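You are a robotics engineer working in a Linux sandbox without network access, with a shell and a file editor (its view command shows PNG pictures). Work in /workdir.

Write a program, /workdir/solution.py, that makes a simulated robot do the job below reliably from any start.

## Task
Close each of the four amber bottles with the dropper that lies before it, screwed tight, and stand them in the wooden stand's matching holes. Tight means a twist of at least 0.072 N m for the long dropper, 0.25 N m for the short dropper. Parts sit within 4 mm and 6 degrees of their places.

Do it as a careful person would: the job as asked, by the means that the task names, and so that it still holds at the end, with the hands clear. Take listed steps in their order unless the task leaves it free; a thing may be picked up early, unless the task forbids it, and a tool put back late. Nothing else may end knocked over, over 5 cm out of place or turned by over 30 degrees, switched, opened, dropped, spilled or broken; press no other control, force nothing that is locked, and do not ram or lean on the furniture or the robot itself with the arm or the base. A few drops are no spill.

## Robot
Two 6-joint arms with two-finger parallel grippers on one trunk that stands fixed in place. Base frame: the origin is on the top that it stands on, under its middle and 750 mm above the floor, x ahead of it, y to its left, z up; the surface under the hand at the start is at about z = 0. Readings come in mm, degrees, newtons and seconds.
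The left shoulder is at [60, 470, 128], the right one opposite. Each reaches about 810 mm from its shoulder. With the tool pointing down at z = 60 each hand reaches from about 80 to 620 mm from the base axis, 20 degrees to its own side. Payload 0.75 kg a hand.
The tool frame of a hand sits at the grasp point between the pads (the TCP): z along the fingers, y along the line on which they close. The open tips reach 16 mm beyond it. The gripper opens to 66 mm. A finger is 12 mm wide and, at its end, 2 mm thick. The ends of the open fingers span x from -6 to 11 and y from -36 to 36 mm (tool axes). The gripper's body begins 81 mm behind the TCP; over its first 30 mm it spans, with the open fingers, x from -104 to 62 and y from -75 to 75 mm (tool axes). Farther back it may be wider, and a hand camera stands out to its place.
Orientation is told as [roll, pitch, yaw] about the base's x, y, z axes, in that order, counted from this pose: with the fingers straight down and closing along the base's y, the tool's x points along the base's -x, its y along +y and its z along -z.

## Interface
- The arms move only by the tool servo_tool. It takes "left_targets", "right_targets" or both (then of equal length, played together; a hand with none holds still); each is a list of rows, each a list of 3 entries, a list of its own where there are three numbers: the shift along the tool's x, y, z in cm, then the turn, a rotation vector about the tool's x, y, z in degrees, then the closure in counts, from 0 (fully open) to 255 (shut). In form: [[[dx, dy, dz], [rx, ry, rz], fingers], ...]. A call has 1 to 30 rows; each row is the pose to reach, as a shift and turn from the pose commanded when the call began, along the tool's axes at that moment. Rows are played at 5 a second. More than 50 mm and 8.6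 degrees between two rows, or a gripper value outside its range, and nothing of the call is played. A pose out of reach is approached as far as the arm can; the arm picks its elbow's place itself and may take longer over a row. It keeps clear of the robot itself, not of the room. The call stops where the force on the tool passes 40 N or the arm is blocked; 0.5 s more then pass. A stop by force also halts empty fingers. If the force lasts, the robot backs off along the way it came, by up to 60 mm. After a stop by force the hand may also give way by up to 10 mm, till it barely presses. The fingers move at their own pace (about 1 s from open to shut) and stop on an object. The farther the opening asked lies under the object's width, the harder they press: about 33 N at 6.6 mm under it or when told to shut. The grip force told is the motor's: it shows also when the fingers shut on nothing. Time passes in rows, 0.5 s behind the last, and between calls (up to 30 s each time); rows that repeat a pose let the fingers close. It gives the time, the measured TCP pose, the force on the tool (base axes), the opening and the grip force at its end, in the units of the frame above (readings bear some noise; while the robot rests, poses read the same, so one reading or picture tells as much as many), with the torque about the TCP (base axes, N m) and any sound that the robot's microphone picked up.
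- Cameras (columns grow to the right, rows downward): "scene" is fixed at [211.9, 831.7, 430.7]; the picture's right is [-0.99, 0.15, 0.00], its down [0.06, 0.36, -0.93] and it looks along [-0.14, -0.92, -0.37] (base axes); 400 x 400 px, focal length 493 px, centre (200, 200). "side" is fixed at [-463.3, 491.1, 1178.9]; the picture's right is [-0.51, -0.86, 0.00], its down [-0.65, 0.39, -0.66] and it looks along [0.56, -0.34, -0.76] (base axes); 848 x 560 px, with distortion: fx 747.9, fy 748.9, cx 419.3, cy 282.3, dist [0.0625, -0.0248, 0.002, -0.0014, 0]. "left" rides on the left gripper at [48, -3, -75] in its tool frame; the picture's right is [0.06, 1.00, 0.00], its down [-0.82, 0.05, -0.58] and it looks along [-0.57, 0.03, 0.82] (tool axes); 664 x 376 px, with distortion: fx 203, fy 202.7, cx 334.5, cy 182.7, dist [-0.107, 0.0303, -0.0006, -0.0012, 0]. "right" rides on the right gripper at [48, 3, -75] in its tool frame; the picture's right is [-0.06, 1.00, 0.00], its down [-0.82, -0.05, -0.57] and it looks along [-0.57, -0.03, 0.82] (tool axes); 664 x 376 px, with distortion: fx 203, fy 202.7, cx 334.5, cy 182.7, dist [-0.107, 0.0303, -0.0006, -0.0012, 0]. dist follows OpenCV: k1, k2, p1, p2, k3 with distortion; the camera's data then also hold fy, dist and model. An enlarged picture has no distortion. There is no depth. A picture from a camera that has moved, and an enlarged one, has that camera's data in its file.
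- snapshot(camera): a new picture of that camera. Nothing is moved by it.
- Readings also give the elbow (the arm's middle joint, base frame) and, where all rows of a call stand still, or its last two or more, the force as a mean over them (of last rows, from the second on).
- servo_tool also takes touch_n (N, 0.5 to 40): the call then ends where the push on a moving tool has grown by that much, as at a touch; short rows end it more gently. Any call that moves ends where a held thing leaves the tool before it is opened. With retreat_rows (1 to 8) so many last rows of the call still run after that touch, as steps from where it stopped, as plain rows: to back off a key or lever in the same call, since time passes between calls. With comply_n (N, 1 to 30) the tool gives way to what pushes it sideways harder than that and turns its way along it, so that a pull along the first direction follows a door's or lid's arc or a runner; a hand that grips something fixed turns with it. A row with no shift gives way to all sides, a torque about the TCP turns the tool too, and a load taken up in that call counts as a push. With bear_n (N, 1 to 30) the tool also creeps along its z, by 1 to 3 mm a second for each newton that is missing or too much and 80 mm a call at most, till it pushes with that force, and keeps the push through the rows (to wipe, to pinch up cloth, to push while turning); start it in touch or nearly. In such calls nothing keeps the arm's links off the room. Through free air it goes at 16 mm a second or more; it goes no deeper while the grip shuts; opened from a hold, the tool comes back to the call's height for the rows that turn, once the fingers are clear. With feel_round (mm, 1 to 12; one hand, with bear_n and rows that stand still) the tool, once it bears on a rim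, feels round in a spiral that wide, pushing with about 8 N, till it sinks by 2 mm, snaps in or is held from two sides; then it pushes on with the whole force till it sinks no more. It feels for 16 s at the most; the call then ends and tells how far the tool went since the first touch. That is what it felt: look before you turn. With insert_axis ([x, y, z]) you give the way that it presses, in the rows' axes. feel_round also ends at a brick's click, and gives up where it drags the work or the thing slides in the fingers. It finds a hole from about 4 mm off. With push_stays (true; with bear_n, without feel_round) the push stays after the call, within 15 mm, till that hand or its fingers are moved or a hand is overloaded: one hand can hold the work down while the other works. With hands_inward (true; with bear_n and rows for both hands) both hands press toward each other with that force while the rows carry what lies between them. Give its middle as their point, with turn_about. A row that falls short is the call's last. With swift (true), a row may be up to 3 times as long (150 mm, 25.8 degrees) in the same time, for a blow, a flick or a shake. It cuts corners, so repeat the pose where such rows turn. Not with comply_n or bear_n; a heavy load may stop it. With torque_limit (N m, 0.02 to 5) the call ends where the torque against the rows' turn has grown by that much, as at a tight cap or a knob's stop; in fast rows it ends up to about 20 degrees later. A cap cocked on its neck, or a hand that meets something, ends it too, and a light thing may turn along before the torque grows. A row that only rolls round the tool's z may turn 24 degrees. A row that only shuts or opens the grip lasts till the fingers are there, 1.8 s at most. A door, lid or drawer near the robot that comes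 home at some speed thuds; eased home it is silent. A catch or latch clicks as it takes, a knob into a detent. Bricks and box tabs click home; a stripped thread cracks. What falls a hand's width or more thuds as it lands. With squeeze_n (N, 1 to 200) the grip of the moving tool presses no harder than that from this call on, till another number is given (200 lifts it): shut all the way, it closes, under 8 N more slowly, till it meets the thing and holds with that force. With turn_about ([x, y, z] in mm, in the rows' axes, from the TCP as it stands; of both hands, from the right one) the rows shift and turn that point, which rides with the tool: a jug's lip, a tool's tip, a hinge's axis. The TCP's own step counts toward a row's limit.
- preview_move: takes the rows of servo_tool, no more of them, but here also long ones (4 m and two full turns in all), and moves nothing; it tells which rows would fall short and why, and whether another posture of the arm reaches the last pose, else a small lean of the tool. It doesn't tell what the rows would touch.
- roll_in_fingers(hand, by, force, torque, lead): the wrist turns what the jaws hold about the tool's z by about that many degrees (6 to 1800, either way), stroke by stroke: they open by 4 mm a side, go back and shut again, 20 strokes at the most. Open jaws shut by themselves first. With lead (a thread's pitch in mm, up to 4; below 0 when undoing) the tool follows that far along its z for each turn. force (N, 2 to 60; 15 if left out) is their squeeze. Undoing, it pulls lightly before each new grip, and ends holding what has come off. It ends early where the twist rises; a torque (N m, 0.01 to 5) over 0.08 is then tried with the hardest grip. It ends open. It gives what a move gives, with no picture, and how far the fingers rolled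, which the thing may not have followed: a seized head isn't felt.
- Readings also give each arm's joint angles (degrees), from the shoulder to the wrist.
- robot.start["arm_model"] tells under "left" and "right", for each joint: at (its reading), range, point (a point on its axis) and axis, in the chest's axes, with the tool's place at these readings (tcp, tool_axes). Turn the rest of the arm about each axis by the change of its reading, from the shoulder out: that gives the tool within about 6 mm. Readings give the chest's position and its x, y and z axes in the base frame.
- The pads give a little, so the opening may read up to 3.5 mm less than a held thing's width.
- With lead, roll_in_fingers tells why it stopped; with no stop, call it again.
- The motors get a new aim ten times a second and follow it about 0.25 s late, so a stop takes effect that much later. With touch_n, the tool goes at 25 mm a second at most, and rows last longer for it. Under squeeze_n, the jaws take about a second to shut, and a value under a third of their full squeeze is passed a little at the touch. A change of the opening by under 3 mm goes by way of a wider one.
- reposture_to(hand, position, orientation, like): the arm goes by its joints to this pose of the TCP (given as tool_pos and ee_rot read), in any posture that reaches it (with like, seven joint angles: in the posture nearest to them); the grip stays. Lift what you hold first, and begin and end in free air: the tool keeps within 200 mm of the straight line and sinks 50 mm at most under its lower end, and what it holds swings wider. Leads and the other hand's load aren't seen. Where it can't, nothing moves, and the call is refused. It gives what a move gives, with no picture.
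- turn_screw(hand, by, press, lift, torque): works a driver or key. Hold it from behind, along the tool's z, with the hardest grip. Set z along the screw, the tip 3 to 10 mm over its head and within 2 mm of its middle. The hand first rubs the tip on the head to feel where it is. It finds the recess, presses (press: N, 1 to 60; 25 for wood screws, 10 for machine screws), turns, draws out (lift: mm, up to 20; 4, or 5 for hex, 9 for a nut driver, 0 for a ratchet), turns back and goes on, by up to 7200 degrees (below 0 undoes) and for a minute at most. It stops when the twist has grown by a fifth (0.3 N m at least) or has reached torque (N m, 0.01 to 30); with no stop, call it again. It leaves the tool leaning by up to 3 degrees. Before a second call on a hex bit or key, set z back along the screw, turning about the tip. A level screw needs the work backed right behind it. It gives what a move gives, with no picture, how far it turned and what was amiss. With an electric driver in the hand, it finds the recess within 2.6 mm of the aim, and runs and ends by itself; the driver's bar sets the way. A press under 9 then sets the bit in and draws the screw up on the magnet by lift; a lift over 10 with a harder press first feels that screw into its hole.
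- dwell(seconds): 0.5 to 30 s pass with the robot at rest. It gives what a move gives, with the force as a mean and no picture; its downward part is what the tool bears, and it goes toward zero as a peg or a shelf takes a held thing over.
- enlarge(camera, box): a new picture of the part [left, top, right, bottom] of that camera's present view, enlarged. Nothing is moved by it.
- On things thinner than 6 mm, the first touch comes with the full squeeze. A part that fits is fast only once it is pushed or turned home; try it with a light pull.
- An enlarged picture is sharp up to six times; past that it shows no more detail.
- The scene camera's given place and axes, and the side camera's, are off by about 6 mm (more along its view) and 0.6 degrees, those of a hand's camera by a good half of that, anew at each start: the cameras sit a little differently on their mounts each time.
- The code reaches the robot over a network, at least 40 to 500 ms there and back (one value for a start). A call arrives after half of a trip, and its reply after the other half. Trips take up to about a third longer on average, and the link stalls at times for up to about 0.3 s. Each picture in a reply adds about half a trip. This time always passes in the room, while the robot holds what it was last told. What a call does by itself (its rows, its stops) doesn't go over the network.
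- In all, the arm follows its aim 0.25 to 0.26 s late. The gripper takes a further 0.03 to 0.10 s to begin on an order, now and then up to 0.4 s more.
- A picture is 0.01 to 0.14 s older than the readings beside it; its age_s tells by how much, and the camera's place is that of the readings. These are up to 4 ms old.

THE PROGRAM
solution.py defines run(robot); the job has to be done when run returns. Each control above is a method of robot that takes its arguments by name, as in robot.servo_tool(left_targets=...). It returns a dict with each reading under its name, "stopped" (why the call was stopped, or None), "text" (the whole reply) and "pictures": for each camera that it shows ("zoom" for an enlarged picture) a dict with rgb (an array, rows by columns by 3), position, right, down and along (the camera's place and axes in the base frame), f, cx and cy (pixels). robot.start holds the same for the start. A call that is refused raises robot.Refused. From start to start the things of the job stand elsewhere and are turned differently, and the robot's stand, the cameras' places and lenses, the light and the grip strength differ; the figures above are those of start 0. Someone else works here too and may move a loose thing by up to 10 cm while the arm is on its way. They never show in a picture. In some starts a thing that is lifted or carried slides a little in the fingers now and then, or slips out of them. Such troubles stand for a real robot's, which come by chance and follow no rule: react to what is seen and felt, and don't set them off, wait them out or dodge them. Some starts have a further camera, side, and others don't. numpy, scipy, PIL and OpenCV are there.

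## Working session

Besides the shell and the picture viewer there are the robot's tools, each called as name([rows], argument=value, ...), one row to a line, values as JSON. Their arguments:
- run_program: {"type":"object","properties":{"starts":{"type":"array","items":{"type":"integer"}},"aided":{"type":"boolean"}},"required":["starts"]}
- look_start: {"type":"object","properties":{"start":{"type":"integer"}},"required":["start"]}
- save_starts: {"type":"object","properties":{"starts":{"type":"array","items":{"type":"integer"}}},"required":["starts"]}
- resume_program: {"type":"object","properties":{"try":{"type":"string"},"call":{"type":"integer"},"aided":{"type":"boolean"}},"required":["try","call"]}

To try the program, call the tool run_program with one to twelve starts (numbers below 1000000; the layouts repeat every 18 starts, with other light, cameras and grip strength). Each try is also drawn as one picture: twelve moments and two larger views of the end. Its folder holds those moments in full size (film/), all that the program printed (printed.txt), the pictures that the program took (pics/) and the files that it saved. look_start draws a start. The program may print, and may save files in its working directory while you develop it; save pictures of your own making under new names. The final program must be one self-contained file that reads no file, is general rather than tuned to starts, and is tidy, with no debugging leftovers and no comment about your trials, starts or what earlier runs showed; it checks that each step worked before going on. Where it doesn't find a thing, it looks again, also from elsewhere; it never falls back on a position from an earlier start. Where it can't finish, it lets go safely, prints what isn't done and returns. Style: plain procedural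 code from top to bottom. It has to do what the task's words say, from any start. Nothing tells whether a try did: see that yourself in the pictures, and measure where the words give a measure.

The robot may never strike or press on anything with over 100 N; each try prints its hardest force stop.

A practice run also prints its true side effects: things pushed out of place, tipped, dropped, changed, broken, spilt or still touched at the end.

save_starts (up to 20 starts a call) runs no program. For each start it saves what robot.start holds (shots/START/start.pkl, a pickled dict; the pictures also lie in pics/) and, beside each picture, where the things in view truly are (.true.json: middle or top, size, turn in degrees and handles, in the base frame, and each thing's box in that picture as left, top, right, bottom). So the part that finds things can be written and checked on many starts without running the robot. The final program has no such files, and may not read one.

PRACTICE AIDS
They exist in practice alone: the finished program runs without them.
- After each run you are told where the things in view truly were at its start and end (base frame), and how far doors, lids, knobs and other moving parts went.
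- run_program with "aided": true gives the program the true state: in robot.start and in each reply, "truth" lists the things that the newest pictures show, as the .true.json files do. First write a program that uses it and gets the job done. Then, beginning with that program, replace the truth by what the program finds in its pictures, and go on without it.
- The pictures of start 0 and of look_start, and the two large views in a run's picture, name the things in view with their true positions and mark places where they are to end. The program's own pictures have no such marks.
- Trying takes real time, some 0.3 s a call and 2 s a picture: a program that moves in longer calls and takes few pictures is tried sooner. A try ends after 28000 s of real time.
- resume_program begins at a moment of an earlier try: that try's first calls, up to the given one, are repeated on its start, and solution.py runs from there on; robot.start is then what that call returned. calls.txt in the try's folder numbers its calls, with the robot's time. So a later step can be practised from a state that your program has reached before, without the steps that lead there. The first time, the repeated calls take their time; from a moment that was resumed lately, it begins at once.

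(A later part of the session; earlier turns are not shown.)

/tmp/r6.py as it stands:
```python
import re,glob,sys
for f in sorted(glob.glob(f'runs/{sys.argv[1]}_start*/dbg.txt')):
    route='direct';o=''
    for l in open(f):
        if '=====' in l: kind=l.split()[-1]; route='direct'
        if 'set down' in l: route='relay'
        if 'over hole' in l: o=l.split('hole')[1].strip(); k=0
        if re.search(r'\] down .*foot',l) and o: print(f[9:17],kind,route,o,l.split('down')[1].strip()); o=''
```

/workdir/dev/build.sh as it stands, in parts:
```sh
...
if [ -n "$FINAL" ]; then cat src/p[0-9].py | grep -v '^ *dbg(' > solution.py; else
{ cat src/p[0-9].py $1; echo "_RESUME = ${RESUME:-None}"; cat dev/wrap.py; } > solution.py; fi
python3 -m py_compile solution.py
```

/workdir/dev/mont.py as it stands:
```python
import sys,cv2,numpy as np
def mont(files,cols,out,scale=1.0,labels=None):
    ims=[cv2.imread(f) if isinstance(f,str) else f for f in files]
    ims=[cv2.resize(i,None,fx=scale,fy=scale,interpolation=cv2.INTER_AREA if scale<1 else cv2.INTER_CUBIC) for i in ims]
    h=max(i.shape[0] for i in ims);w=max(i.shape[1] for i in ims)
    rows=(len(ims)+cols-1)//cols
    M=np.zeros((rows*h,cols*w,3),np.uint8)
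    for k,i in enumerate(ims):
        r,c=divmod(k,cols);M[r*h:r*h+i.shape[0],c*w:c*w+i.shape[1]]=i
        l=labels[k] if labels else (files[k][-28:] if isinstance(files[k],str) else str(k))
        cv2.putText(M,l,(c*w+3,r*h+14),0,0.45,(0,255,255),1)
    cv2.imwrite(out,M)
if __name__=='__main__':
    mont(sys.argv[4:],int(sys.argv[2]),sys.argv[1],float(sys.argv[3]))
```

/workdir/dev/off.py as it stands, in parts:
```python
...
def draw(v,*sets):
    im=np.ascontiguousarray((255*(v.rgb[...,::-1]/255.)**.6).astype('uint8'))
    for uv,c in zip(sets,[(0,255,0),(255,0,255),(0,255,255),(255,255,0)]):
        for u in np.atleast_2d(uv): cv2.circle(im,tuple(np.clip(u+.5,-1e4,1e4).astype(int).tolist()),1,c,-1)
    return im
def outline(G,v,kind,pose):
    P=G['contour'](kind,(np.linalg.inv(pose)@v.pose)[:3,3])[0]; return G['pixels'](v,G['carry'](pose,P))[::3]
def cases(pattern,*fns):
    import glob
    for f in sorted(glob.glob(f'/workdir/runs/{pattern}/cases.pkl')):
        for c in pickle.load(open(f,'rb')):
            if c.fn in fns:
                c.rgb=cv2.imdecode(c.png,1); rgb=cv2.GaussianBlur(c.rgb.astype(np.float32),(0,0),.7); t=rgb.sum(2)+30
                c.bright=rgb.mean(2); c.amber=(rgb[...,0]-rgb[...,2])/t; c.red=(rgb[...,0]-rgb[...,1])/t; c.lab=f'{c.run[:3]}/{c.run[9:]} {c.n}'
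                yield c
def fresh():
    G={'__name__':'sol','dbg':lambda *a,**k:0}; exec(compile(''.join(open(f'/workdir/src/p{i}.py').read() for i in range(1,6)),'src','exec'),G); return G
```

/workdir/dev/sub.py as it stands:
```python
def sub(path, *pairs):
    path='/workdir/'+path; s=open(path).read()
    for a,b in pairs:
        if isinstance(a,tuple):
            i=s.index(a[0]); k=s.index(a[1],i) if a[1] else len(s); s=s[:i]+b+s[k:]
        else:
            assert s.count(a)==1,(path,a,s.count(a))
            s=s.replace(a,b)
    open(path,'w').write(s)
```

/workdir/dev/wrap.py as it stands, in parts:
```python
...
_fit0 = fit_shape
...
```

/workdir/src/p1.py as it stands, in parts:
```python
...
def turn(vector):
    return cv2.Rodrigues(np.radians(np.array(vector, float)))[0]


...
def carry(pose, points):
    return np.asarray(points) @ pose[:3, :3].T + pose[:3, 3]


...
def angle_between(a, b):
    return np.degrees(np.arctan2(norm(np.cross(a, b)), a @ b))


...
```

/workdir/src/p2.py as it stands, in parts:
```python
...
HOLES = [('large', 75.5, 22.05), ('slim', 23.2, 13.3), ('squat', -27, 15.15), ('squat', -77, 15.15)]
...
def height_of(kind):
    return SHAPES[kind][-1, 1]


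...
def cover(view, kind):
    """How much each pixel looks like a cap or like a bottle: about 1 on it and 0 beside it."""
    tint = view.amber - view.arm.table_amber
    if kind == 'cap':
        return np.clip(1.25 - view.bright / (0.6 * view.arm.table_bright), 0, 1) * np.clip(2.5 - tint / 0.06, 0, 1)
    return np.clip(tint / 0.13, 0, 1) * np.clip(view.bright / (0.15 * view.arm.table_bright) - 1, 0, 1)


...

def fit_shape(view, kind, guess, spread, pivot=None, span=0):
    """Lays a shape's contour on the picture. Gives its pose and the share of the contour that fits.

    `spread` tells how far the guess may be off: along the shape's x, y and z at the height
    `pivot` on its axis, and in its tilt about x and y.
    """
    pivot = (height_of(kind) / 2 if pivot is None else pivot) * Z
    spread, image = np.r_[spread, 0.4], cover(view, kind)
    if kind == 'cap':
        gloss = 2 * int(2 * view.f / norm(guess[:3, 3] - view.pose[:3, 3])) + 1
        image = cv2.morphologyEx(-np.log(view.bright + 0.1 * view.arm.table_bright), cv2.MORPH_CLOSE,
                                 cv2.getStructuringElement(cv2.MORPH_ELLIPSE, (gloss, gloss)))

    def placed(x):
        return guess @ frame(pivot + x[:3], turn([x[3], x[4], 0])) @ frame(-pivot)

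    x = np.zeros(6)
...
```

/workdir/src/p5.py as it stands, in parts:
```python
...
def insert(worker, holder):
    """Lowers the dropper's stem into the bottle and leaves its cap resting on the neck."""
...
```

```bash
cd /workdir && ls runs; cat runs/011_start2/dbg.txt | cut -c1-210 | grep -v '  T \|travel\| seat\|more\|tighten' | sed -n 1,140p
```

```text
002_start1
003_start0
004_start0
004_start11
004_start9
005_start10
005_start14
006_start0
006_start10
006_start16
007_start1
007_start10
007_start14
007_start17
007_start3
007_start7
008_start0
008_start16
008_start4
009_start0
010_start0
010_start10
010_start16
010_start4
010_start7
011_start1
011_start13
011_start15
011_start2
011_start5
011_start8
[23 44s] fingers [ 2.5 -1.1 -5.9  0.3  0.1 -0. ] 0.93
[44 84s] fingers [-3.7 -1.  -3.7 -0.   0.1 -0.1] 0.93
[47 115s] slimmish 0.29
[47 115s] inspect left small [330.7 445.6  25.8] [329.8 443.8  29.4] 0.82 <slim  err [-2.2  0.8  0.4] tilt 0.4/0>
[49 118s] slimmish 0.0
[49 118s] inspect left large [182.5 360.7  54.8] [184.  356.8  55.2] 1.0 <large err [-2.  -0.2 -0.8] tilt 0.0/0>
[52 120s] stem 26.073362 21.26107
[52 120s] inspect left cap [237.1 298.1   8.8] [238.5 298.    9.3] 0.93 <long  err [-1.7  1.2 -0.5] tilt 87.4/85 az 3.2/5.0>
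[55 123s] stem 1.1436535 31.242212
[55 123s] inspect left cap [290.8 237.7   7.4] [290.8 238.2  12.1] 0.94 <short err [-3.5  2.2  1.9] tilt 89.1/90 az -36.9/-37.0>
[58 127s] stem 0.69191 25.099815
[58 127s] inspect left cap [237.  118.4   6.8] [238.5 118.2  10.6] 0.91 <short err [-2.1  0.7  0.6] tilt 90.0/90 az -15.8/-16.0>
[61 136s] slimmish -0.27
[61 136s] inspect right small [174.6 -12.6  25.1] [175.3 -12.   28.5] 0.77 <squat err [-1.7  3.   0.2] tilt 0.2/0>
[64 138s] stem 0.6630583 21.1013
[64 138s] inspect right cap [327.7 -54.8   8. ] [329.7 -53.    8.6] 0.94 <short err [-0.9  3.3 -1.4] tilt 89.9/90 az -36.4/-37.0>
[66 142s] slimmish -0.26
[66 142s] inspect right small [ 382.2 -137.7   25.5] [ 383.6 -136.8   28.3] 0.82 <squat err [-1.4  3.2  0.1] tilt 0.2/0>
[70 148s] stand [ 348.2 -359.    -0.6] 89.93 660
[70 148s] ===== 0 large
[71 152s] pick left large 0 0 18.0
[75 157s] sight large 0.72 [-0.7  1.   1. ] <large err [-2.2  0.3  0.2] tilt 0.8/0>
[81 167s] at grasp [-0.2  0.3 -0.9] <large err [-2.2  0.3  0.2] tilt 0.8/0>
[82 168s] gripped left 16.1
[89 185s] side 0.86 [0.2 1.2 1.4] <large err [-1.3  3.8  1.5] tilt 1.2/0>
[91 187s] side 0.64 [0.3 1.4 1.9] <large err [-1.   4.1  2.1] tilt 1.4/0>
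[96 196s] gripped right 38.2
[100 203s] pick left cap 0 10 16.5
[104 210s] sight cap 0.93 [0.4 0.8 2.1] <long  err [-1.5  1.6  0.3] tilt 84.3/85 az 2.2/5.0>
[107 215s] at grasp [ 0.1 -0.8 -0.5] <long  err [-1.5  1.6  0.3] tilt 84.3/85 az 2.2/5.0>
[108 216s] gripped left 20.3
[111 220s] held right 0.58 [-2.2 -0.5  1.2] [-0.2  1.8 -0. ] <large err [-2.7  5.1  4.3] tilt 0.4/2> <large err [-2.5  4.6  5.4] tilt 1.5/2>
[118 238s]  stem right 0.38 0.58 [0.2 1.5] [ 0. -0.  1.]
[119 238s]  stem left 0.48 0.51 [-4.5 -5.4] [ 0.  -1.7 -7.9]
[119 238s] line up [-0.2 -4.6  0.1] [-1.4 -5.3  0.1] rise -3.01 [-1.3 -3.  -1.8] 104.07 <gap 108.4 xy [-3. -2.] tilt 1/1 yaw 173>
[122 242s]  stem right 0.36 0.63 [ 0. -0.] [0.  0.  0.6]
[123 242s]  stem left 0.47 0.38 [0.2 0.3] [-0.   0.4 -1.9]
[123 242s] line up [-0.   0.2 -0. ] [ 0.   0.3 -0. ] rise -2.12 [-1.3 -3.2 -1.8] 105.14 <gap 109.4 xy [-2.  4.] tilt 1/1 yaw 172>
[126 247s]  stem right 0.41 0.67 [0.2 0.3] [-0.   0.1  0.5]
[127 247s]  stem left 0.33 0.42 [-0.3 -0.5] [ 0.   0.9 -4.2]
[127 247s] line up [-0.2 -0.2  0. ] [-0.3 -0.4  0. ] rise -4.12 [-1.5 -3.9 -5.9] 27.82 <gap 27.4 xy [-2.  0.] tilt 1/1 yaw 173>
[127 247s] OFFSET [2.0, 0, 0]
[131 255s] over lip 4.57 <gap 3.4 xy [1. 1.] tilt 1/1 yaw 172>
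[139 267s] OFFSET [-1, -2.2, 0]
[143 272s] over lip 2.78 <gap 1.4 xy [-2. -2.] tilt 1/1 yaw 173>
[151 285s] OFFSET none
[154 289s] over lip 3.06 <gap 3.4 xy [-1.  1.] tilt 2/1 yaw 173>
[156 292s] down -8.88 <gap -9.6 xy [0. 0.] tilt 1/1 yaw 172>
[158 295s] released <gap -9.6 xy [0. 0.] tilt 1/1 yaw 172>
[165 308s] cap 0.93 [ 1.   2.5 -0.3] 0.69 <long  err [-1.2  1.5  1.4] tilt 0.7/1> <gap -9.6 xy [0. 0.] tilt 1/1 yaw 172>
[168 312s]   near 0.94 [-0.2  0.2 10.6] [0.3 0.2 9.6]
[170 321s] stroke 239.83 0.03 20.7 <gap -11.6 xy [0. 0.] tilt 1/1 yaw 51>
[174 327s] cap 0.96 [-0.2 -0.1 -1.9] 0.59 <long  err [-1.4  2.1  0.9] tilt 1.0/1> <gap -11.6 xy [ 0. -1.] tilt 1/1 yaw 51>
[179 334s]   near 0.94 [-1.9  0.2 11.2] [-1.3  0.1 10.4]
[181 343s] STOP stopped in row 25 (left hand): the torque grew by the amount asked; the commanded pose is now the measured one
[181 343s] stroke 446.12 -0.18 20.5 <gap -13.6 xy [0. 0.] tilt 1/1 yaw 258>
[185 349s] cap 0.93 [ 0.3  0.4 -1.5] 0.33 <long  err [-1.3  2.2  1.2] tilt 0.8/1> <gap -12.6 xy [ 0. -1.] tilt 1/1 yaw 258>
[188 353s]   near 0.95 [-0.3  0.2 10.3] [0.  0.3 9.1]
[201 371s] TIGHT 0.4 <gap -13.6 xy [-1.  0.] tilt 1/1 yaw 263>
[212 389s] gripped left 19.7
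[216 395s] held left 0.75 [ 3.  -0.5  2.4] [-0.3  0.6  0. ] <large err [-2.3  2.8 -4.2] tilt 1.0/1> <large err [-1.1 -0.5 -1.9] tilt 1.3/1>
[218 397s] held left 0.75 [ 0.4 -0.  -0.1] [-0.   0.2 -0. ] <large err [-1.3 -0.1 -1. ] tilt 0.4/1> <large err [-1.  -0.6 -1. ] tilt 0.4/1>
[221 403s] set down [ 0.4 -3.4 -1.4] <large err [-0.7 -2.3 -1.9] tilt 1.1/0>
[224 412s] pick right large 0 0 18.0
[229 422s] sight large 0.77 [-0.4  6.7  0.5] <large err [-0.8  3.6 -0. ] tilt 0.4/0>
[233 429s] at grasp [ 0.1 -0.6 -0.1] <large err [-0.8  3.6 -0. ] tilt 0.4/0>
[234 431s] gripped right 20.3
[238 437s] stand [-0.2  1.8  1.7] 159
[240 440s] stand [ 0.   0.2 -0.3] 159
[241 442s] over hole <foot [ 0.  -1.5 23.5] tilt 1>
[242 444s] down 1.51 <foot [ 0.  -1.5  6.5] tilt 1>
[243 446s] down 4.27 <foot [ 1.  -0.5 -0.5] tilt 0>
[246 449s] sight large 0.86 [ 0.6 -0.6  0.8] <large err [-2.4  3.4  1.1] tilt 0.5/0>
[246 449s] stood [ 0.6 -0.6  0.8] <foot [ 1.  -0.5  0.5] tilt 0>
[247 451s] ===== 1 slim
[248 455s] pick left slim -45 0 17.55
[252 460s] sight slim 0.83 [ 0.2 -1.1 -0.3] <slim  err [-2.1 -0.2  0.1] tilt 0.2/0>
[258 470s] at grasp [0.2 0.2 0.1] <slim  err [-2.1 -0.2  0.1] tilt 0.2/0>
[259 472s] gripped left 15.9
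[266 489s] side 0.75 [-0.6  2.8  2.2] <slim  err [-1.4  3.7  2.8] tilt 2.1/1>
[268 492s] side 0.68 [-0.5  4.   3.1] <slim  err [-1.2  5.1  3.8] tilt 2.3/1>
[273 500s] gripped right 20.3
[277 508s] pick left cap 0 0 18.0
[281 513s] sight cap 0.88 [ 2.5 -2.  -2.6] <short err [-1.   0.2 -0.7] tilt 89.9/90 az -36.7/-37.0>
[284 518s] at grasp [0.3 0.1 0.9] <short err [-1.   0.2 -0.7] tilt 89.9/90 az -36.7/-37.0>
[285 520s] gripped left 20.3
[288 524s] held right 0.9 [-1.3 -0.1 -1.7] [-0.1 -0.3 -0. ] <slim  err [-2.1  5.1  6. ] tilt 0.1/2> <slim  err [-2.   3.7  4.3] tilt 0.3/2>
[295 541s]  stem right 0.65 0.68 [0.8 1.3] [ 0.  -0.4 -0.8]
[296 541s]  stem left 0.33 0.24 [-2.2 -1.9] [ 0.  -1.3 -6.8]
[296 541s] line up [-0.8 -2.1  0. ] [-1.3 -1.5  0. ] rise -7.16 [ 0.1 -6.7 -3.1] 49.69 <gap 55.4 xy [-2. -2.] tilt 1/2 yaw 3>
[299 546s]  stem right 0.66 0.77 [-0.5 -0.6] [ 0.  -0.5 -0.5]
[300 546s]  stem left 0.36 0.28 [1.  0.8] [ 0.  -0.2 -8.3]
[300 546s] line up [ 0.5  0.9 -0. ] [ 0.6  0.6 -0. ] rise -8.43 [ -0.   -7.6 -11.5] 32.82 <gap 29.4 xy [0. 0.] tilt 3/2 yaw 3>
[300 546s] OFFSET [2.0, 0, 0]
[303 551s] over lip 4.99 <gap 1.4 xy [ 1. -1.] tilt 3/2 yaw 4>
[305 555s] OFFSET [-1, -2.2, 0]
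[309 561s] over lip 4.39 <gap 1.4 xy [ 0. -3.] tilt 1/0 yaw 4>
[335 598s] the collar does not go over the neck
[336 600s] OFFSET none
[340 606s] over lip 3.63 <gap 0.4 xy [-2. -2.] tilt 2/5 yaw 6>
[355 627s] down -5.96 <gap -9.6 xy [ 0. -1.] tilt 3/3 yaw 5>
[357 630s] released <gap -9.6 xy [ 0. -1.] tilt 2/2 yaw 6>
[364 643s] cap 0.88 [ 1.1  0.3 -0.7] 3.88 <short err [-1.5  1.   1.8] tilt 4.9/5> <gap -9.6 xy [ 0. -1.] tilt 5/5 yaw 6>
[367 647s]   near 0.92 [-0.8  0.6 10.7] [-0.4  0.5  9.1]
[369 658s] stroke 239.66 0.01 21.0 <gap -11.6 xy [-1. -2.] tilt 4/4 yaw 253>
[373 664s] cap 0.89 [-0.3  0.8 -1.4] 2.46 <short err [-1.9  1.2  2.4] tilt 4.2/4> <gap -11.6 xy [ 0. -2.] tilt 4/4 yaw 252>
[378 671s]   near 0.92 [-2.   0.2 10.4] [-1.4 -0.3  8.8]
[380 680s] STOP stopped in row 24 (left hand): the torque grew by the amount asked; the commanded pose is now the measured one
[380 680s] stroke 424.13 -0.24 20.6 <gap -13.6 xy [ 0. -1.] tilt 4/4 yaw 75>
[384 686s] cap 0.87 [ 0.2  0.3 -1.5] 2.46 <short err [-2.2  0.9  3. ] tilt 4.1/4> <gap -13.6 xy [ 0. -1.] tilt 4/4 yaw 75>
[389 693s]   near 0.93 [-1.1  0.6 13.1] [-0.6  0.3 11.4]
[415 730s] TIGHT 0.32 <gap -12.6 xy [ 0. -1.] tilt 4/4 yaw 83>
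[428 750s] gripped left 19.9
[432 756s] held left 0.65 [ 0.6  1.6 -1.5] [ 1. -0.  0.] <slim  err [-2.5  0.4 -1.6] tilt 1.8/4> <slim  err [-1.3  0.3 -3.1] tilt 2.8/4>
[434 758s] held left 0.65 [ 1.2  1.3 -1.4] [ 1.  -0.1 -0. ] <slim  err [-2.2 -0.2 -1.6] tilt 0.4/3> <slim  err [-1.  -0.9 -3. ] tilt 1.1/3>
[437 764s] set down [ 1.  -1.7 -1.9] <slim  err [-2.1  0.7 -1.9] tilt 0.9/1>
[440 773s] pick right slim 0 0 18.0
[445 784s] sight slim 0.82 [-2.3  1.5  0.3] <slim  err [-1.2  4.   0.3] tilt 0.4/0>
[451 793s] at grasp [-1.4  1.4 -1.2] <slim  err [-1.2  4.   0.3] tilt 0.4/0>
[452 795s] gripped right 20.5
[456 804s] stand [0.1 0.7 0.5] 207
[458 806s] stand [0.2 0.3 0. ] 177
[462 812s] over hole <foot [ 1.  -1.2 23. ] tilt 1>
[463 814s] down 1.62 <foot [ 0.  -0.2  9. ] tilt 1>
[464 816s] down 3.13 <foot [ 0.  -1.2  0. ] tilt 2>
[467 819s] sight slim 0.76 [ 1.8 -0.2  0.8] <slim  err [-1.8  4.2  2.1] tilt 0.5/0>
[467 819s] stood [ 1.8 -0.2  0.8] <foot [ 0.  -1.2  0. ] tilt 0>
[468 822s] ===== 2 squat
[469 826s] pick left squat 0 0 18.0
[473 834s] sight squat 0.98 [-0.2 -2.8 -0.4] <squat err [-2.   0.1 -0.2] tilt 0.1/0>
[480 846s] at grasp [-1.6 -0.4 -1.3] <squat err [-2.   0.1 -0.2] tilt 0.1/0>
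[481 847s] gripped left 15.6
[488 863s] side 0.78 [-0.6  4.2  0.7] <squat err [-1.   3.6  2.5] tilt 2.3/1>
[490 865s] side 0.71 [-0.4  4.6  1.7] <squat err [-1.   4.4  2.9] tilt 2.6/1>
[495 874s] gripped right 23.7
[499 882s] pick left cap 0 0 18.0
[503 887s] sight cap 0.85 [ 2.3 -0.3 -1.4] <short err [ 0.2  0.4 -0.9] tilt 90.8/90 az -15.6/-16.0>
[509 896s] at grasp [ 0.5  0.4 -0.5] <short err [ 0.2  0.4 -0.9] tilt 90.8/90 az -15.6/-16.0>
[510 898s] gripped left 20.3
[513 902s] held right 0.91 [-1.2  0.4  0.1] [ 0.2  0.3 -0. ] <squat err [-2.2  5.   3.7] tilt 0.6/3> <squat err [-2.4  4.   3.9] tilt 0.9/3>
```

```bash
cd /workdir && python3 /tmp/r6.py 011; cat > /tmp/s1.py <<'E'
import sys; sys.path.insert(0,'/workdir/dev')
from off import *
from mont import mont
G=fresh(); ims=[];labs=[]
for c in cases('011*','stand'):
    if c.hole is None: continue
    h=c.arm.held; 
    if h[2,3]>50: continue
    ims.append(draw(c,outline(G,c,c.arm.kind,h))); labs.append(c.lab+' '+c.arm.kind)
print(len(ims))
mont(ims[:12],4,'/workdir/pics/m1.png',.62,labs[:12])
E
python3 /tmp/s1.py
```

```text
start15/ large relay <foot [ 0.  -0.5 22.5] tilt 0> 2.35 <foot [ 1.  -0.5 11.5] tilt 0>
start15/ slim relay <foot [ 1.   0.8 25. ] tilt 1> 5.65 <foot [ 2.   0.8 17. ] tilt 0>
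start15/ slim relay <foot [ 1.   1.8 26. ] tilt 1> 0.26 <foot [ 1.   0.8 11. ] tilt 0>
start15/ squat relay <foot [ 2.  0. 22.] tilt 0> 1.34 <foot [0. 1. 9.] tilt 1>
start15/ squat direct <foot [ 0.  2. 26.] tilt 1> 6.63 <foot [ 2.  3. 18.] tilt 1>
start2/d large relay <foot [ 0.  -1.5 23.5] tilt 1> 1.51 <foot [ 0.  -1.5  6.5] tilt 1>
start2/d slim relay <foot [ 1.  -1.2 23. ] tilt 1> 1.62 <foot [ 0.  -0.2  9. ] tilt 1>
start2/d squat relay <foot [ 1.  0. 24.] tilt 0> 2.53 <foot [ 1.  0. 10.] tilt 0>
start2/d squat direct <foot [ 1.  2. 26.] tilt 2> 1.39 <foot [ 0.6561647   0.98827253 12.        ] tilt 2>
start5/d large relay <foot [ 0.   0.5 22.5] tilt 0> 2.35 <foot [ 0.  -0.5  9.5] tilt 1>
start5/d slim relay <foot [ 0.  -0.2 22. ] tilt 0> 1.98 <foot [1.  0.8 9. ] tilt 1>
start5/d squat relay <foot [ 1.  1. 25.] tilt 1> 0.64 <foot [0. 1. 9.] tilt 0>
start5/d squat direct <foot [ 1.  3. 26.] tilt 1> 7.32 <foot [ 2.  3. 18.] tilt 1>
start5/d squat direct <foot [ 0.  4. 25.] tilt 1> 6.58 <foot [ 1.  1. 17.] tilt 5>
start8/d large relay <foot [-1.   0.5 23.5] tilt 0> 2.1 <foot [0.  0.5 9.5] tilt 0>
start8/d slim relay <foot [ 0.   0.8 22. ] tilt 1> 1.3 <foot [1.  0.8 7. ] tilt 1>
start8/d squat direct <foot [ 0.  5. 27.] tilt 0> 7.08 <foot [ 0.  2. 17.] tilt 5>
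start8/d squat direct <foot [ 0.  7. 25.] tilt 5> 6.62 <foot [-1.  5. 17.] tilt 7>
18
```

View /workdir/pics/m1.png

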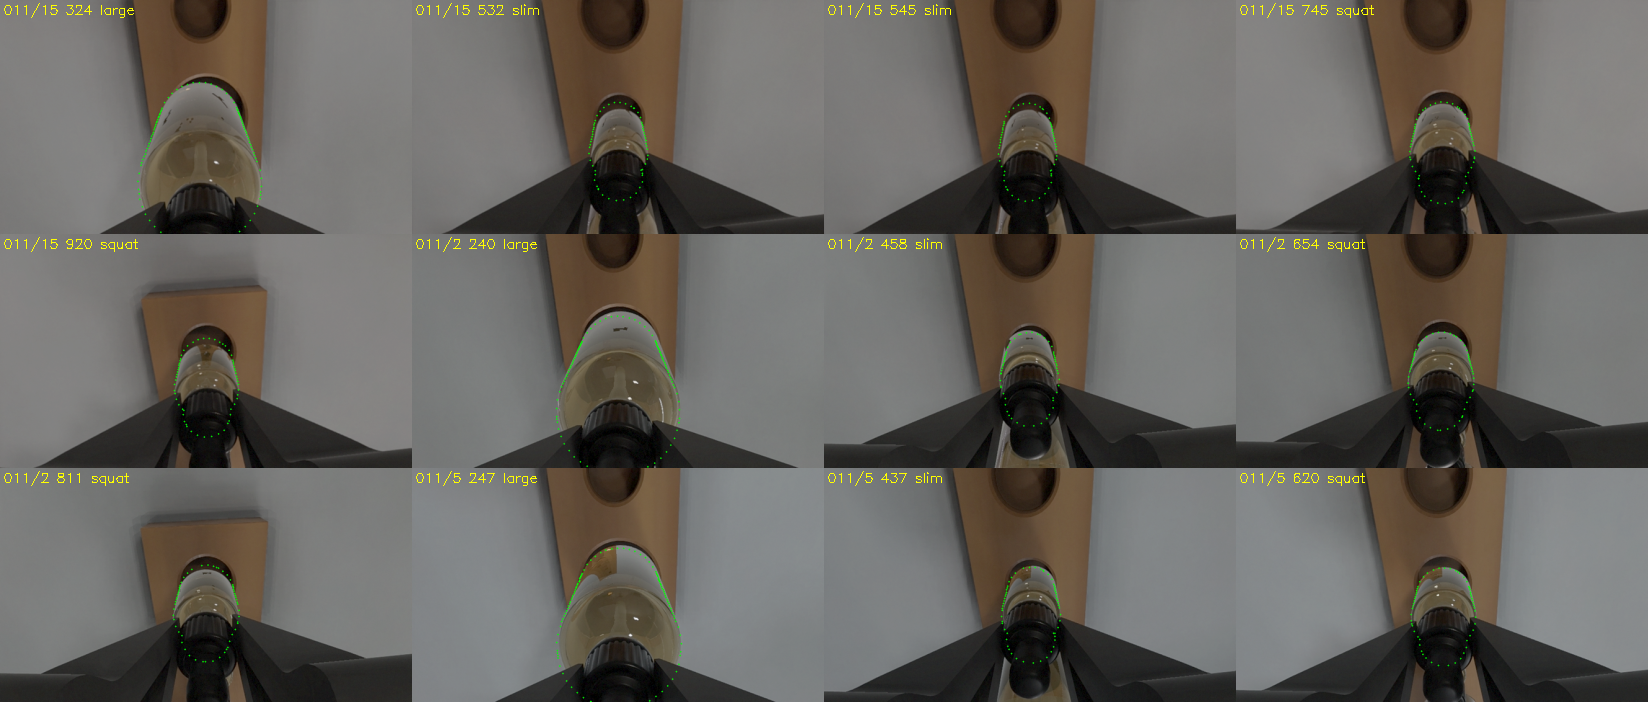

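```bash
cd /workdir && cat > /tmp/s1.py <<'E'
import sys; sys.path.insert(0,'/workdir/dev')
from off import *
from mont import mont
G=fresh(); ims=[];labs=[]
for c in cases('011*','stand'):
    if c.hole is None: continue
    h=c.arm.held; 
    if h[2,3]>50: continue
    if c.lab not in ('011/15 532','011/15 920','011/2 654','011/5 247','011/5 437','011/2 240'): continue
    o=outline(G,c,c.arm.kind,h); im=draw(c,o[::3]); m=G['pixels'](c,h[:3,3]+[0,0,12]).astype(int); r=70 if c.arm.kind!='large' else 100
    cut=lambda a:cv2.resize(a[max(m[1]-r,0):m[1]+r,m[0]-r:m[0]+r],(400,400),interpolation=cv2.INTER_CUBIC)
    ims.append(cut(im)); labs.append(c.lab+' '+c.arm.kind)
    t=np.clip(1-(c.red-c.arm.table_red)/.16,0,1); ims.append(cut(cv2.cvtColor((255*t).astype('uint8'),cv2.COLOR_GRAY2BGR))); labs.append('')
mont(ims[:12],4,'/workdir/pics/m1.png',1,labs[:12])
E
python3 /tmp/s1.py
```

```text
(no output)
```

View /workdir/pics/m1.png

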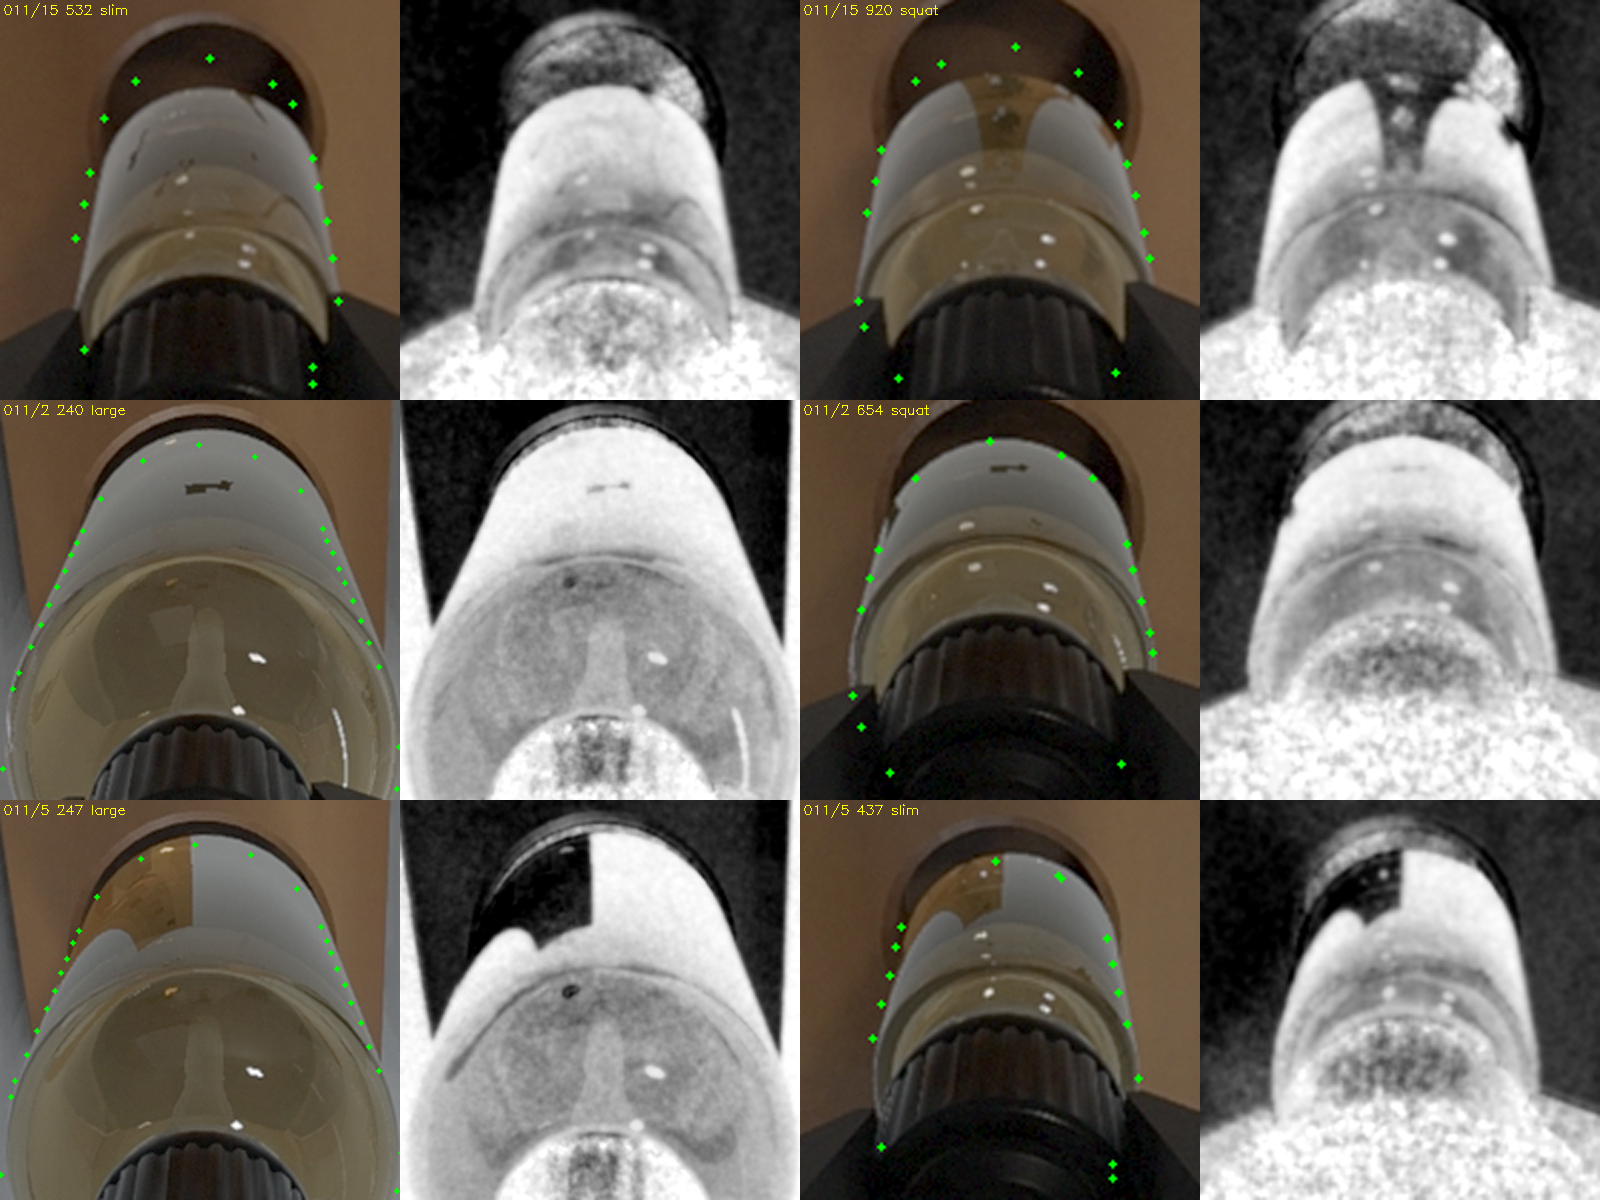

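```bash
cd /workdir && python3 - <<'E'
import sys; sys.path.insert(0,'dev')
from sub import sub
sub('src/p2.py',("def fit_shape(view, kind, guess, spread, pivot=None, span=0):","def fit_shape(view, kind, guess, spread, pivot=None, span=0, image=None):"),
("    spread, image = np.r_[spread, 0.4], cover(view, kind)\n","    spread, image = np.r_[spread, 0.4], cover(view, kind) if image is None else image\n"))
sub('dev/wrap.py',("def fit_shape(view, kind, guess, spread, pivot=None, span=0):\n    pose, share = _fit0(view, kind, guess, spread, pivot, span)","def fit_shape(view, kind, *a, **k):\n    pose, share = _fit0(view, kind, *a, **k)"))
E
cat > /tmp/s2.py <<'E'
import sys; sys.path.insert(0,'/workdir/dev')
from off import *
from mont import mont
G=fresh(); globals().update(G); ims=[];labs=[];E={0:[],1:[]}
for c in cases('011*','stand'):
    if c.hole is None: continue
    h=c.arm.held; k=c.arm.kind
    S=[t for t in c.truth if 'stand' in t['name']][0]; T=[t for t in c.truth if 'dropper bottle' in t['name']]
    f=np.array(S['centre'])*[1,1,0]-turn(S['yaw']*Z)[:,0]*HOLES[c.hole][1]+6*Z
    t=min(T,key=lambda t:norm((t['centre']-f)[:2])); true=t['centre']-f-t['size'][2]/2*Z
    floor=carry(c.got[0],[HOLES[c.hole][1],0,6])
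    p,sh=fit_shape(c,k,h,[1.5,.7,1.5,1.5,3],pivot=height_of(k)-5,image=np.log(c.bright+8)-3*c.red)
    mid=lambda p:carry(p,t['size'][2]/2*Z)-t['size'][2]/2*Z-floor
    print(c.lab,k,t['tilt'],'true',true,'bel',mid(h)-true,'fit',mid(p)-true,'foot',(p[:3,3]-floor)[:2],round(angle_between(p[:3,2],Z),1),round(sh,2))
    E[int(h[2,3]<50)].append(np.r_[mid(h)-true,mid(p)-true])
    if h[2,3]<50: ims.append(draw(c,outline(G,c,k,p))); labs.append(c.lab+' '+k)
for e in E.values(): print(np.mean(e,0),np.std(e,0))
mont(ims[6:18],4,'/workdir/pics/m1.png',.62,labs[6:18])
E
python3 /tmp/s2.py
```

```text
011/15 322 large 0 true [ 1.  -0.5 68.5] bel [ 0.4 -0.2 -0.5] fit [ 0.1  0.1 -0.3] foot [ 0.9 -0.4] 0.1 0.45
011/15 324 large 0 true [ 3.  -1.5 32.5] bel [ 0.2 -0.  -0.3] fit [-0.1  0.3  0. ] foot [ 3.  -1.5] 0.4 0.59
011/15 530 slim 1 true [ 3.   2.8 73. ] bel [-0.  -1.8 -2.2] fit [-0.5 -0.3 -2.9] foot [2.3 4.6] 4.2 0.67
011/15 532 slim 0 true [ 0.   0.8 32. ] bel [ 0.  -1.9 -2.3] fit [-0.5 -0.3 -2.5] foot [-0.5  1.9] 2.7 0.65
011/15 543 slim 0 true [ 0.   3.8 74. ] bel [-0.4 -1.8 -2.6] fit [-0.8 -0.4 -3.5] foot [-0.9  5.4] 3.8 0.71
011/15 545 slim 0 true [ 2.   0.8 32. ] bel [ 0.1 -1.4 -2.4] fit [-0.4  0.1 -2.9] foot [1.5 2.6] 3.3 0.67
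011/15 743 squat 0 true [ 1.  0. 67.] bel [-0.4 -0.6  1.4] fit [-0.6 -0.1  1.7] foot [0.3 0.2] 0.6 0.59
011/15 745 squat 0 true [ 1.  1. 29.] bel [-0.6 -1.2  1.7] fit [-0.8 -1.7  0.1] foot [0.3 0.8] 3.2 0.62
011/15 918 squat 1 true [ 0.  1. 74.] bel [ 0.1 -2.1 -2.2] fit [ 0.1 -2.  -4.2] foot [0.7 2.6] 7.4 0.45
011/15 920 squat 1 true [ 0.  4. 32.] bel [ 0.6 -2.5 -2.7] fit [ 0.5 -2.9 -5. ] foot [0.7 4.3] 6.5 0.46
011/2 238 large 0 true [ 1.  -3.5 67.5] bel [-0.1  2.7  1. ] fit [-0.6  1.   0.7] foot [ 0.2 -3.1] 0.6 0.51
011/2 240 large 1 true [ 0.  -1.5 30.5] bel [0.1 2.9 0.9] fit [-0.5  1.1  0.5] foot [-0.9 -1.1] 0.8 0.62
011/2 456 slim 1 true [ 0.  -2.2 70. ] bel [-1.   1.9  0.6] fit [-0.4  1.   0.7] foot [ 0.3 -1.5] 1.4 0.69
011/2 458 slim 2 true [ 1.  -2.2 30. ] bel [-1.2  1.6 -0.1] fit [-0.5  0.6 -0.4] foot [ 1.2 -1.7] 1.5 0.66
011/2 652 squat 1 true [-1.  1. 67.] bel [0.1 1.  0.2] fit [0.  0.8 0.4] foot [-1.1  1.8] 0.2 0.62
011/2 654 squat 1 true [ 0.  0. 31.] bel [0.3 0.3 0.5] fit [0.3 0.  0.6] foot [0.4 0.2] 0.4 0.64
011/2 809 squat 1 true [-1.  1. 70.] bel [-0.4 -0.8 -2.3] fit [-0.4 -1.8 -4.8] foot [-0.9  2.1] 6.0 0.43
011/2 811 squat 2 true [ 1.  2. 32.] bel [-1. -2. -2.] fit [-0.9 -3.1 -4.5] foot [0.3 1.6] 5.6 0.51
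011/5 245 large 0 true [ 0.  -4.5 67.5] bel [0.7 1.8 2.6] fit [-0.1  0.5  1.4] foot [-0.3 -4.4] 0.5 0.33
011/5 247 large 1 true [ 0.  -1.5 29.5] bel [0.3 1.2 2.4] fit [-0.2  0.1  1.7] foot [-0.7 -1.7] 0.6 0.49
011/5 435 slim 1 true [ 1.  -1.2 69. ] bel [0.2 1.2 2. ] fit [-0.1  0.4  1.3] foot [-0.2 -1. ] 2.2 0.53
011/5 437 slim 0 true [-1.  -1.2 27. ] bel [0.6 0.6 3. ] fit [0.2 0.  2.9] foot [-1.4 -1.7] 1.5 0.62
011/5 618 squat 0 true [ 1.  0. 71.] bel [-0.   1.1 -0. ] fit [-0.4 -1.2 -2.7] foot [0.2 1.2] 5.0 0.64
011/5 620 squat 0 true [ 0.  1. 30.] bel [-0.3  0.1 -0.1] fit [-0.7 -2.  -2.6] foot [-1.3  1. ] 4.3 0.66
011/5 757 squat 1 true [ 1.  1. 71.] bel [-0.1 -1.2  0. ] fit [-0.3 -2.2 -2.4] foot [0.6 1.6] 5.8 0.7
011/5 759 squat 1 true [-1.  2. 30.] bel [-0.6 -2.3  0.3] fit [-0.7 -3.2 -2. ] foot [-2.   1.2] 5.0 0.64
011/5 769 squat 1 true [ 1.  3. 74.] bel [ 1.  -2.5 -0.4] fit [ 0.2 -2.8 -2.9] foot [0.7 3.9] 7.5 0.65
011/5 771 squat 1 true [-1.  3. 30.] bel [ 0.1 -2.9 -0.4] fit [-0.6 -3.1 -2.8] foot [-2.  3.] 6.3 0.57
011/8 295 large 1 true [ 1.  -3.5 69.5] bel [-0.6  1.7 -1. ] fit [-0.5  1.6 -0.8] foot [ 0.3 -2.1] 0.3 0.49
011/8 297 large 0 true [ 1.  -0.5 31.5] bel [-1.   1.2 -0.6] fit [-0.9  1.  -0.4] foot [ 0.1 -0.1] 0.7 0.6
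011/8 539 slim 1 true [ 1.   0.8 68. ] bel [-0.8  0.3  1.3] fit [-0.2 -1.  -0.4] foot [1.2 0.6] 1.8 0.7
011/8 541 slim 1 true [ 0.  -0.2 28. ] bel [-0.4  0.6  1.6] fit [ 0.2 -0.4  0.4] foot [ 0.5 -0.2] 1.2 0.67
011/8 678 squat 0 true [ 3.  5. 70.] bel [-1.7 -3.  -2.5] fit [-1.7 -1.8 -4.3] foot [1.4 6.5] 6.8 0.51
011/8 680 squat 1 true [ 0.  4. 32.] bel [-0.5 -3.5 -2. ] fit [-0.5 -2.2 -3.5] foot [-0.3  5. ] 6.5 0.52
011/8 691 squat 5 true [-3.  6. 71.] bel [-0.  -4.6 -2.4] fit [-0.9 -1.8 -3.8] foot [-4.2  9.7] 11.3 0.62
011/8 693 squat 5 true [ 1.  5. 36.] bel [ 0.  -4.9 -3.4] fit [-0.8 -2.2 -4.9] foot [-0.2  8. ] 10.7 0.6
[-0.2 -0.4 -0.4 -0.4 -0.5 -1.5] [0.6 1.9 1.6 0.4 1.3 2.2]
[-0.2 -0.8 -0.3 -0.4 -1.  -1.4] [0.5 2.  1.8 0.4 1.5 2.3]
```

View /workdir/pics/m1.png

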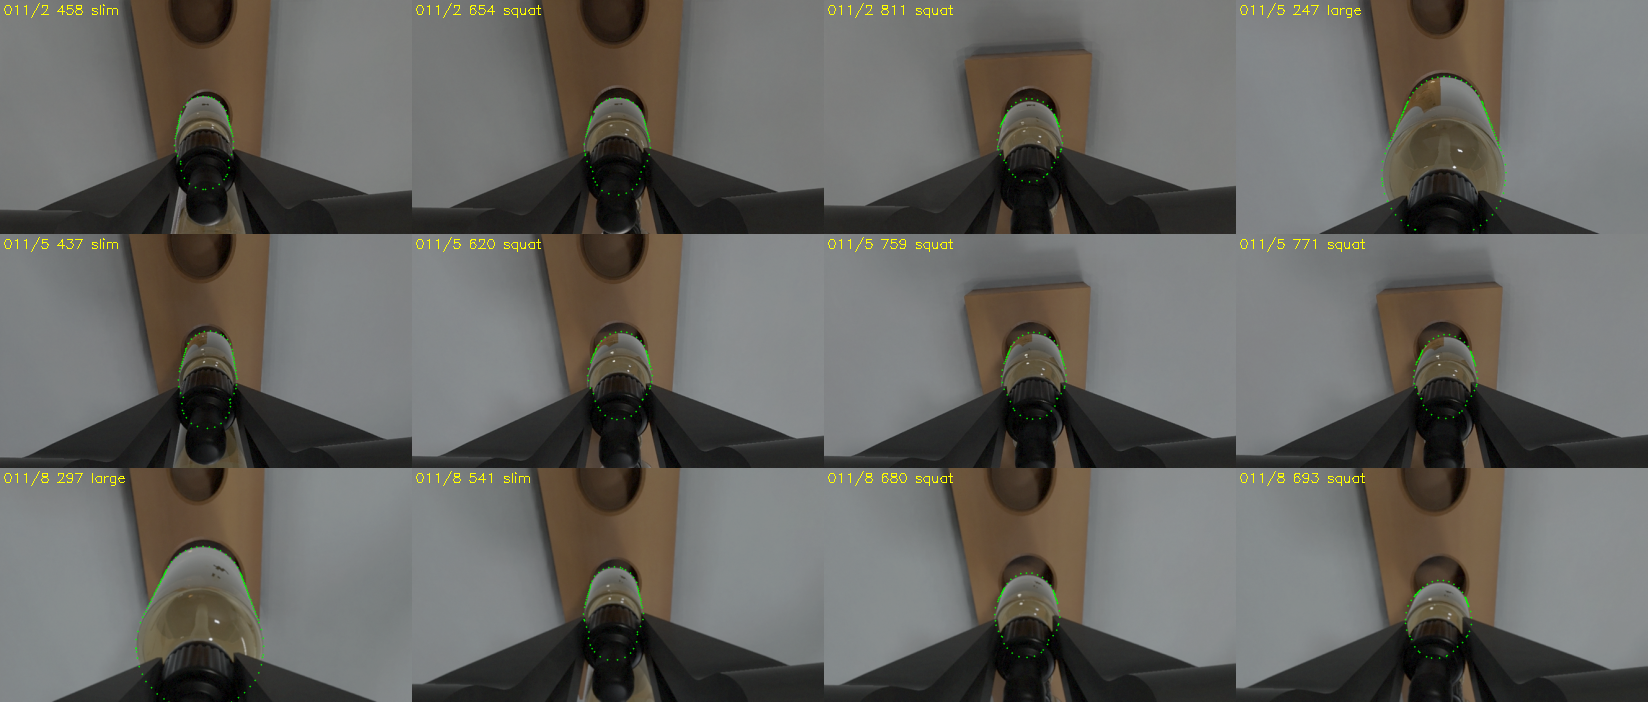

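```bash
cd /workdir && cat > /tmp/s2.py <<'E'
import sys; sys.path.insert(0,'/workdir/dev')
from off import *
from mont import mont
G=fresh(); globals().update(G); ims=[];labs=[];E={0:[],1:[]}
c0=G['contour']
def low(kind,eye):
    p,n=c0(kind,eye); m=p[:,2]<LIM; return p[m],n[m]
G['contour']=low
for c in cases('011*','stand'):
    if c.hole is None: continue
    h=c.arm.held; k=c.arm.kind
    S=[t for t in c.truth if 'stand' in t['name']][0]; T=[t for t in c.truth if 'dropper bottle' in t['name']]
    f=np.array(S['centre'])*[1,1,0]-turn(S['yaw']*Z)[:,0]*HOLES[c.hole][1]+6*Z
    t=min(T,key=lambda t:norm((t['centre']-f)[:2])); true=t['centre']-f-t['size'][2]/2*Z
    floor=carry(c.got[0],[HOLES[c.hole][1],0,6]); R=[];SH=[]
    for LIM in (200,20):
        p,sh=fit_shape(c,k,h,[4,2,.05,.02,.02],image=np.log(c.bright+8)-3*c.red); R+=list((p[:3,3]-floor-true)[:2]); SH.append(round(sh,2))
    print(c.lab,k,t['tilt'],'true',true,'bel',h[:3,3]-floor-true,'fit',np.array(R),*SH)
    E[int(h[2,3]<50)].append(np.r_[h[:3,3]-floor-true,R])
for e in E.values(): print(np.mean(e,0),np.std(e,0))
E
python3 /tmp/s2.py
```

```text
011/15 322 large 0 true [ 1.  -0.5 68.5] bel [ 0.4  0.2 -0.5] fit [-0.   0.1 -0.   0.2] 0.46 1.0
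011/15 324 large 0 true [ 3.  -1.5 32.5] bel [ 0.5  0.1 -0.3] fit [ 0.1 -0.1  0.   0.2] 0.6 1.0
011/15 530 slim 1 true [ 3.   2.8 73. ] bel [-0.1 -1.7 -2.2] fit [-0.7  1.5 -0.7  1.7] 0.54 1.0
011/15 532 slim 0 true [ 0.   0.8 32. ] bel [ 0.2 -1.9 -2.3] fit [-0.3  1.  -0.4  1.3] 0.6 1.0
011/15 543 slim 0 true [ 0.   3.8 74. ] bel [-0.3 -1.7 -2.6] fit [-0.7  1.3 -0.8  1.6] 0.6 1.0
011/15 545 slim 0 true [ 2.   0.8 32. ] bel [ 0.1 -1.3 -2.4] fit [-0.4  1.7 -0.4  2. ] 0.58 0.99
011/15 743 squat 0 true [ 1.  0. 67.] bel [-0.6 -0.6  1.4] fit [-0.8  0.4 -0.7  0.3] 0.58 1.0
011/15 745 squat 0 true [ 1.  1. 29.] bel [-0.5 -1.2  1.7] fit [-0.7 -0.3 -0.7 -0.4] 0.58 1.0
011/15 918 squat 1 true [ 0.  1. 74.] bel [ 0.3 -1.9 -2.2] fit [0.5 1.6 0.5 1.6] 0.57 0.96
011/15 920 squat 1 true [ 0.  4. 32.] bel [ 0.5 -2.5 -2.7] fit [0.6 0.7 0.7 0.8] 0.56 0.95
011/2 238 large 0 true [ 1.  -3.5 67.5] bel [0.2 2.7 1. ] fit [-0.6  0.2 -0.8  0.4] 0.52 1.0
011/2 240 large 1 true [ 0.  -1.5 30.5] bel [0.1 2.7 0.9] fit [-0.6  0.1 -0.8  0.4] 0.62 1.0
011/2 456 slim 1 true [ 0.  -2.2 70. ] bel [-1.   1.9  0.6] fit [-0.3  0.7  0.   0.7] 0.57 0.92
011/2 458 slim 2 true [ 1.  -2.2 30. ] bel [-1.   1.6 -0.1] fit [-0.2  0.3  0.   0.4] 0.63 0.92
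011/2 652 squat 1 true [-1.  1. 67.] bel [-0.   1.   0.2] fit [-0.1  0.9 -0.1  0.9] 0.62 0.96
011/2 654 squat 1 true [ 0.  0. 31.] bel [0.5 0.3 0.5] fit [0.4 0.2 0.4 0.2] 0.63 0.97
011/2 809 squat 1 true [-1.  1. 70.] bel [-0.4 -0.7 -2.3] fit [-0.1  1.5  0.   1.6] 0.61 1.0
011/2 811 squat 2 true [ 1.  2. 32.] bel [-1.  -2.1 -2. ] fit [-0.8  0.2 -0.7  0.2] 0.61 1.0
011/5 245 large 0 true [ 0.  -4.5 67.5] bel [0.8 1.7 2.6] fit [-0.1 -0.3  0.   0.2] 0.34 0.7
011/5 247 large 1 true [ 0.  -1.5 29.5] bel [0.2 1.2 2.4] fit [-0.5 -0.4 -0.6 -0.2] 0.48 0.77
011/5 435 slim 1 true [ 1.  -1.2 69. ] bel [0.2 1.2 2. ] fit [-0.5  0.3 -0.8  0. ] 0.55 0.92
011/5 437 slim 0 true [-1.  -1.2 27. ] bel [0.7 0.4 3. ] fit [ 0.  -0.3 -0.2 -0.6] 0.6 1.0
011/5 618 squat 0 true [ 1.  0. 71.] bel [ 0.2  1.  -0. ] fit [-0.1  0.8 -0.2  0.7] 0.54 0.88
011/5 620 squat 0 true [ 0.  1. 30.] bel [-0.4 -0.  -0.1] fit [-0.9 -1.3 -0.9 -0.3] 0.44 0.99
011/5 757 squat 1 true [ 1.  1. 71.] bel [-0.  -1.1  0. ] fit [-0.   0.3 -0.   0.3] 0.54 0.84
011/5 759 squat 1 true [-1.  2. 30.] bel [-0.7 -2.3  0.3] fit [-0.7 -1.1 -0.7 -0.9] 0.6 0.93
011/5 769 squat 1 true [ 1.  3. 74.] bel [ 1.2 -2.5 -0.4] fit [ 0.  -0.3  0.6  0.6] 0.45 0.91
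011/5 771 squat 1 true [-1.  3. 30.] bel [ 0.  -2.9 -0.4] fit [-0.7 -0.1 -0.7  0.1] 0.49 0.93
011/8 295 large 1 true [ 1.  -3.5 69.5] bel [-0.8  1.9 -1. ] fit [-0.7  1.3 -0.7  1.4] 0.5 1.0
011/8 297 large 0 true [ 1.  -0.5 31.5] bel [-1.1  1.  -0.6] fit [-1.   0.2 -0.9  0.5] 0.62 1.0
011/8 539 slim 1 true [ 1.   0.8 68. ] bel [-0.9  0.3  1.3] fit [-0.1 -0.9  0.1 -0.4] 0.61 1.0
011/8 541 slim 1 true [ 0.  -0.2 28. ] bel [-0.5  0.7  1.6] fit [ 0.3 -0.4  0.4 -0. ] 0.63 1.0
011/8 678 squat 0 true [ 3.  5. 70.] bel [-1.7 -3.1 -2.5] fit [-1.5  1.9 -1.5  1.8] 0.55 1.0
011/8 680 squat 1 true [ 0.  4. 32.] bel [-0.4 -3.4 -2. ] fit [-0.1  1.5 -0.1  1.5] 0.55 1.0
011/8 691 squat 5 true [-3.  6. 71.] bel [-0.1 -4.6 -2.4] fit [-0.9  3.7 -0.7  4. ] 0.41 0.87
011/8 693 squat 5 true [ 1.  5. 36.] bel [ 0.  -4.9 -3.4] fit [-0.8  3.4 -0.6  3.6] 0.42 0.88
[-0.1 -0.3 -0.4 -0.4  0.8 -0.3  1. ] [0.7 1.9 1.6 0.4 1.  0.5 1. ]
[-0.2 -0.8 -0.3 -0.3  0.3 -0.3  0.5] [0.6 1.9 1.8 0.5 1.1 0.5 1. ]
```

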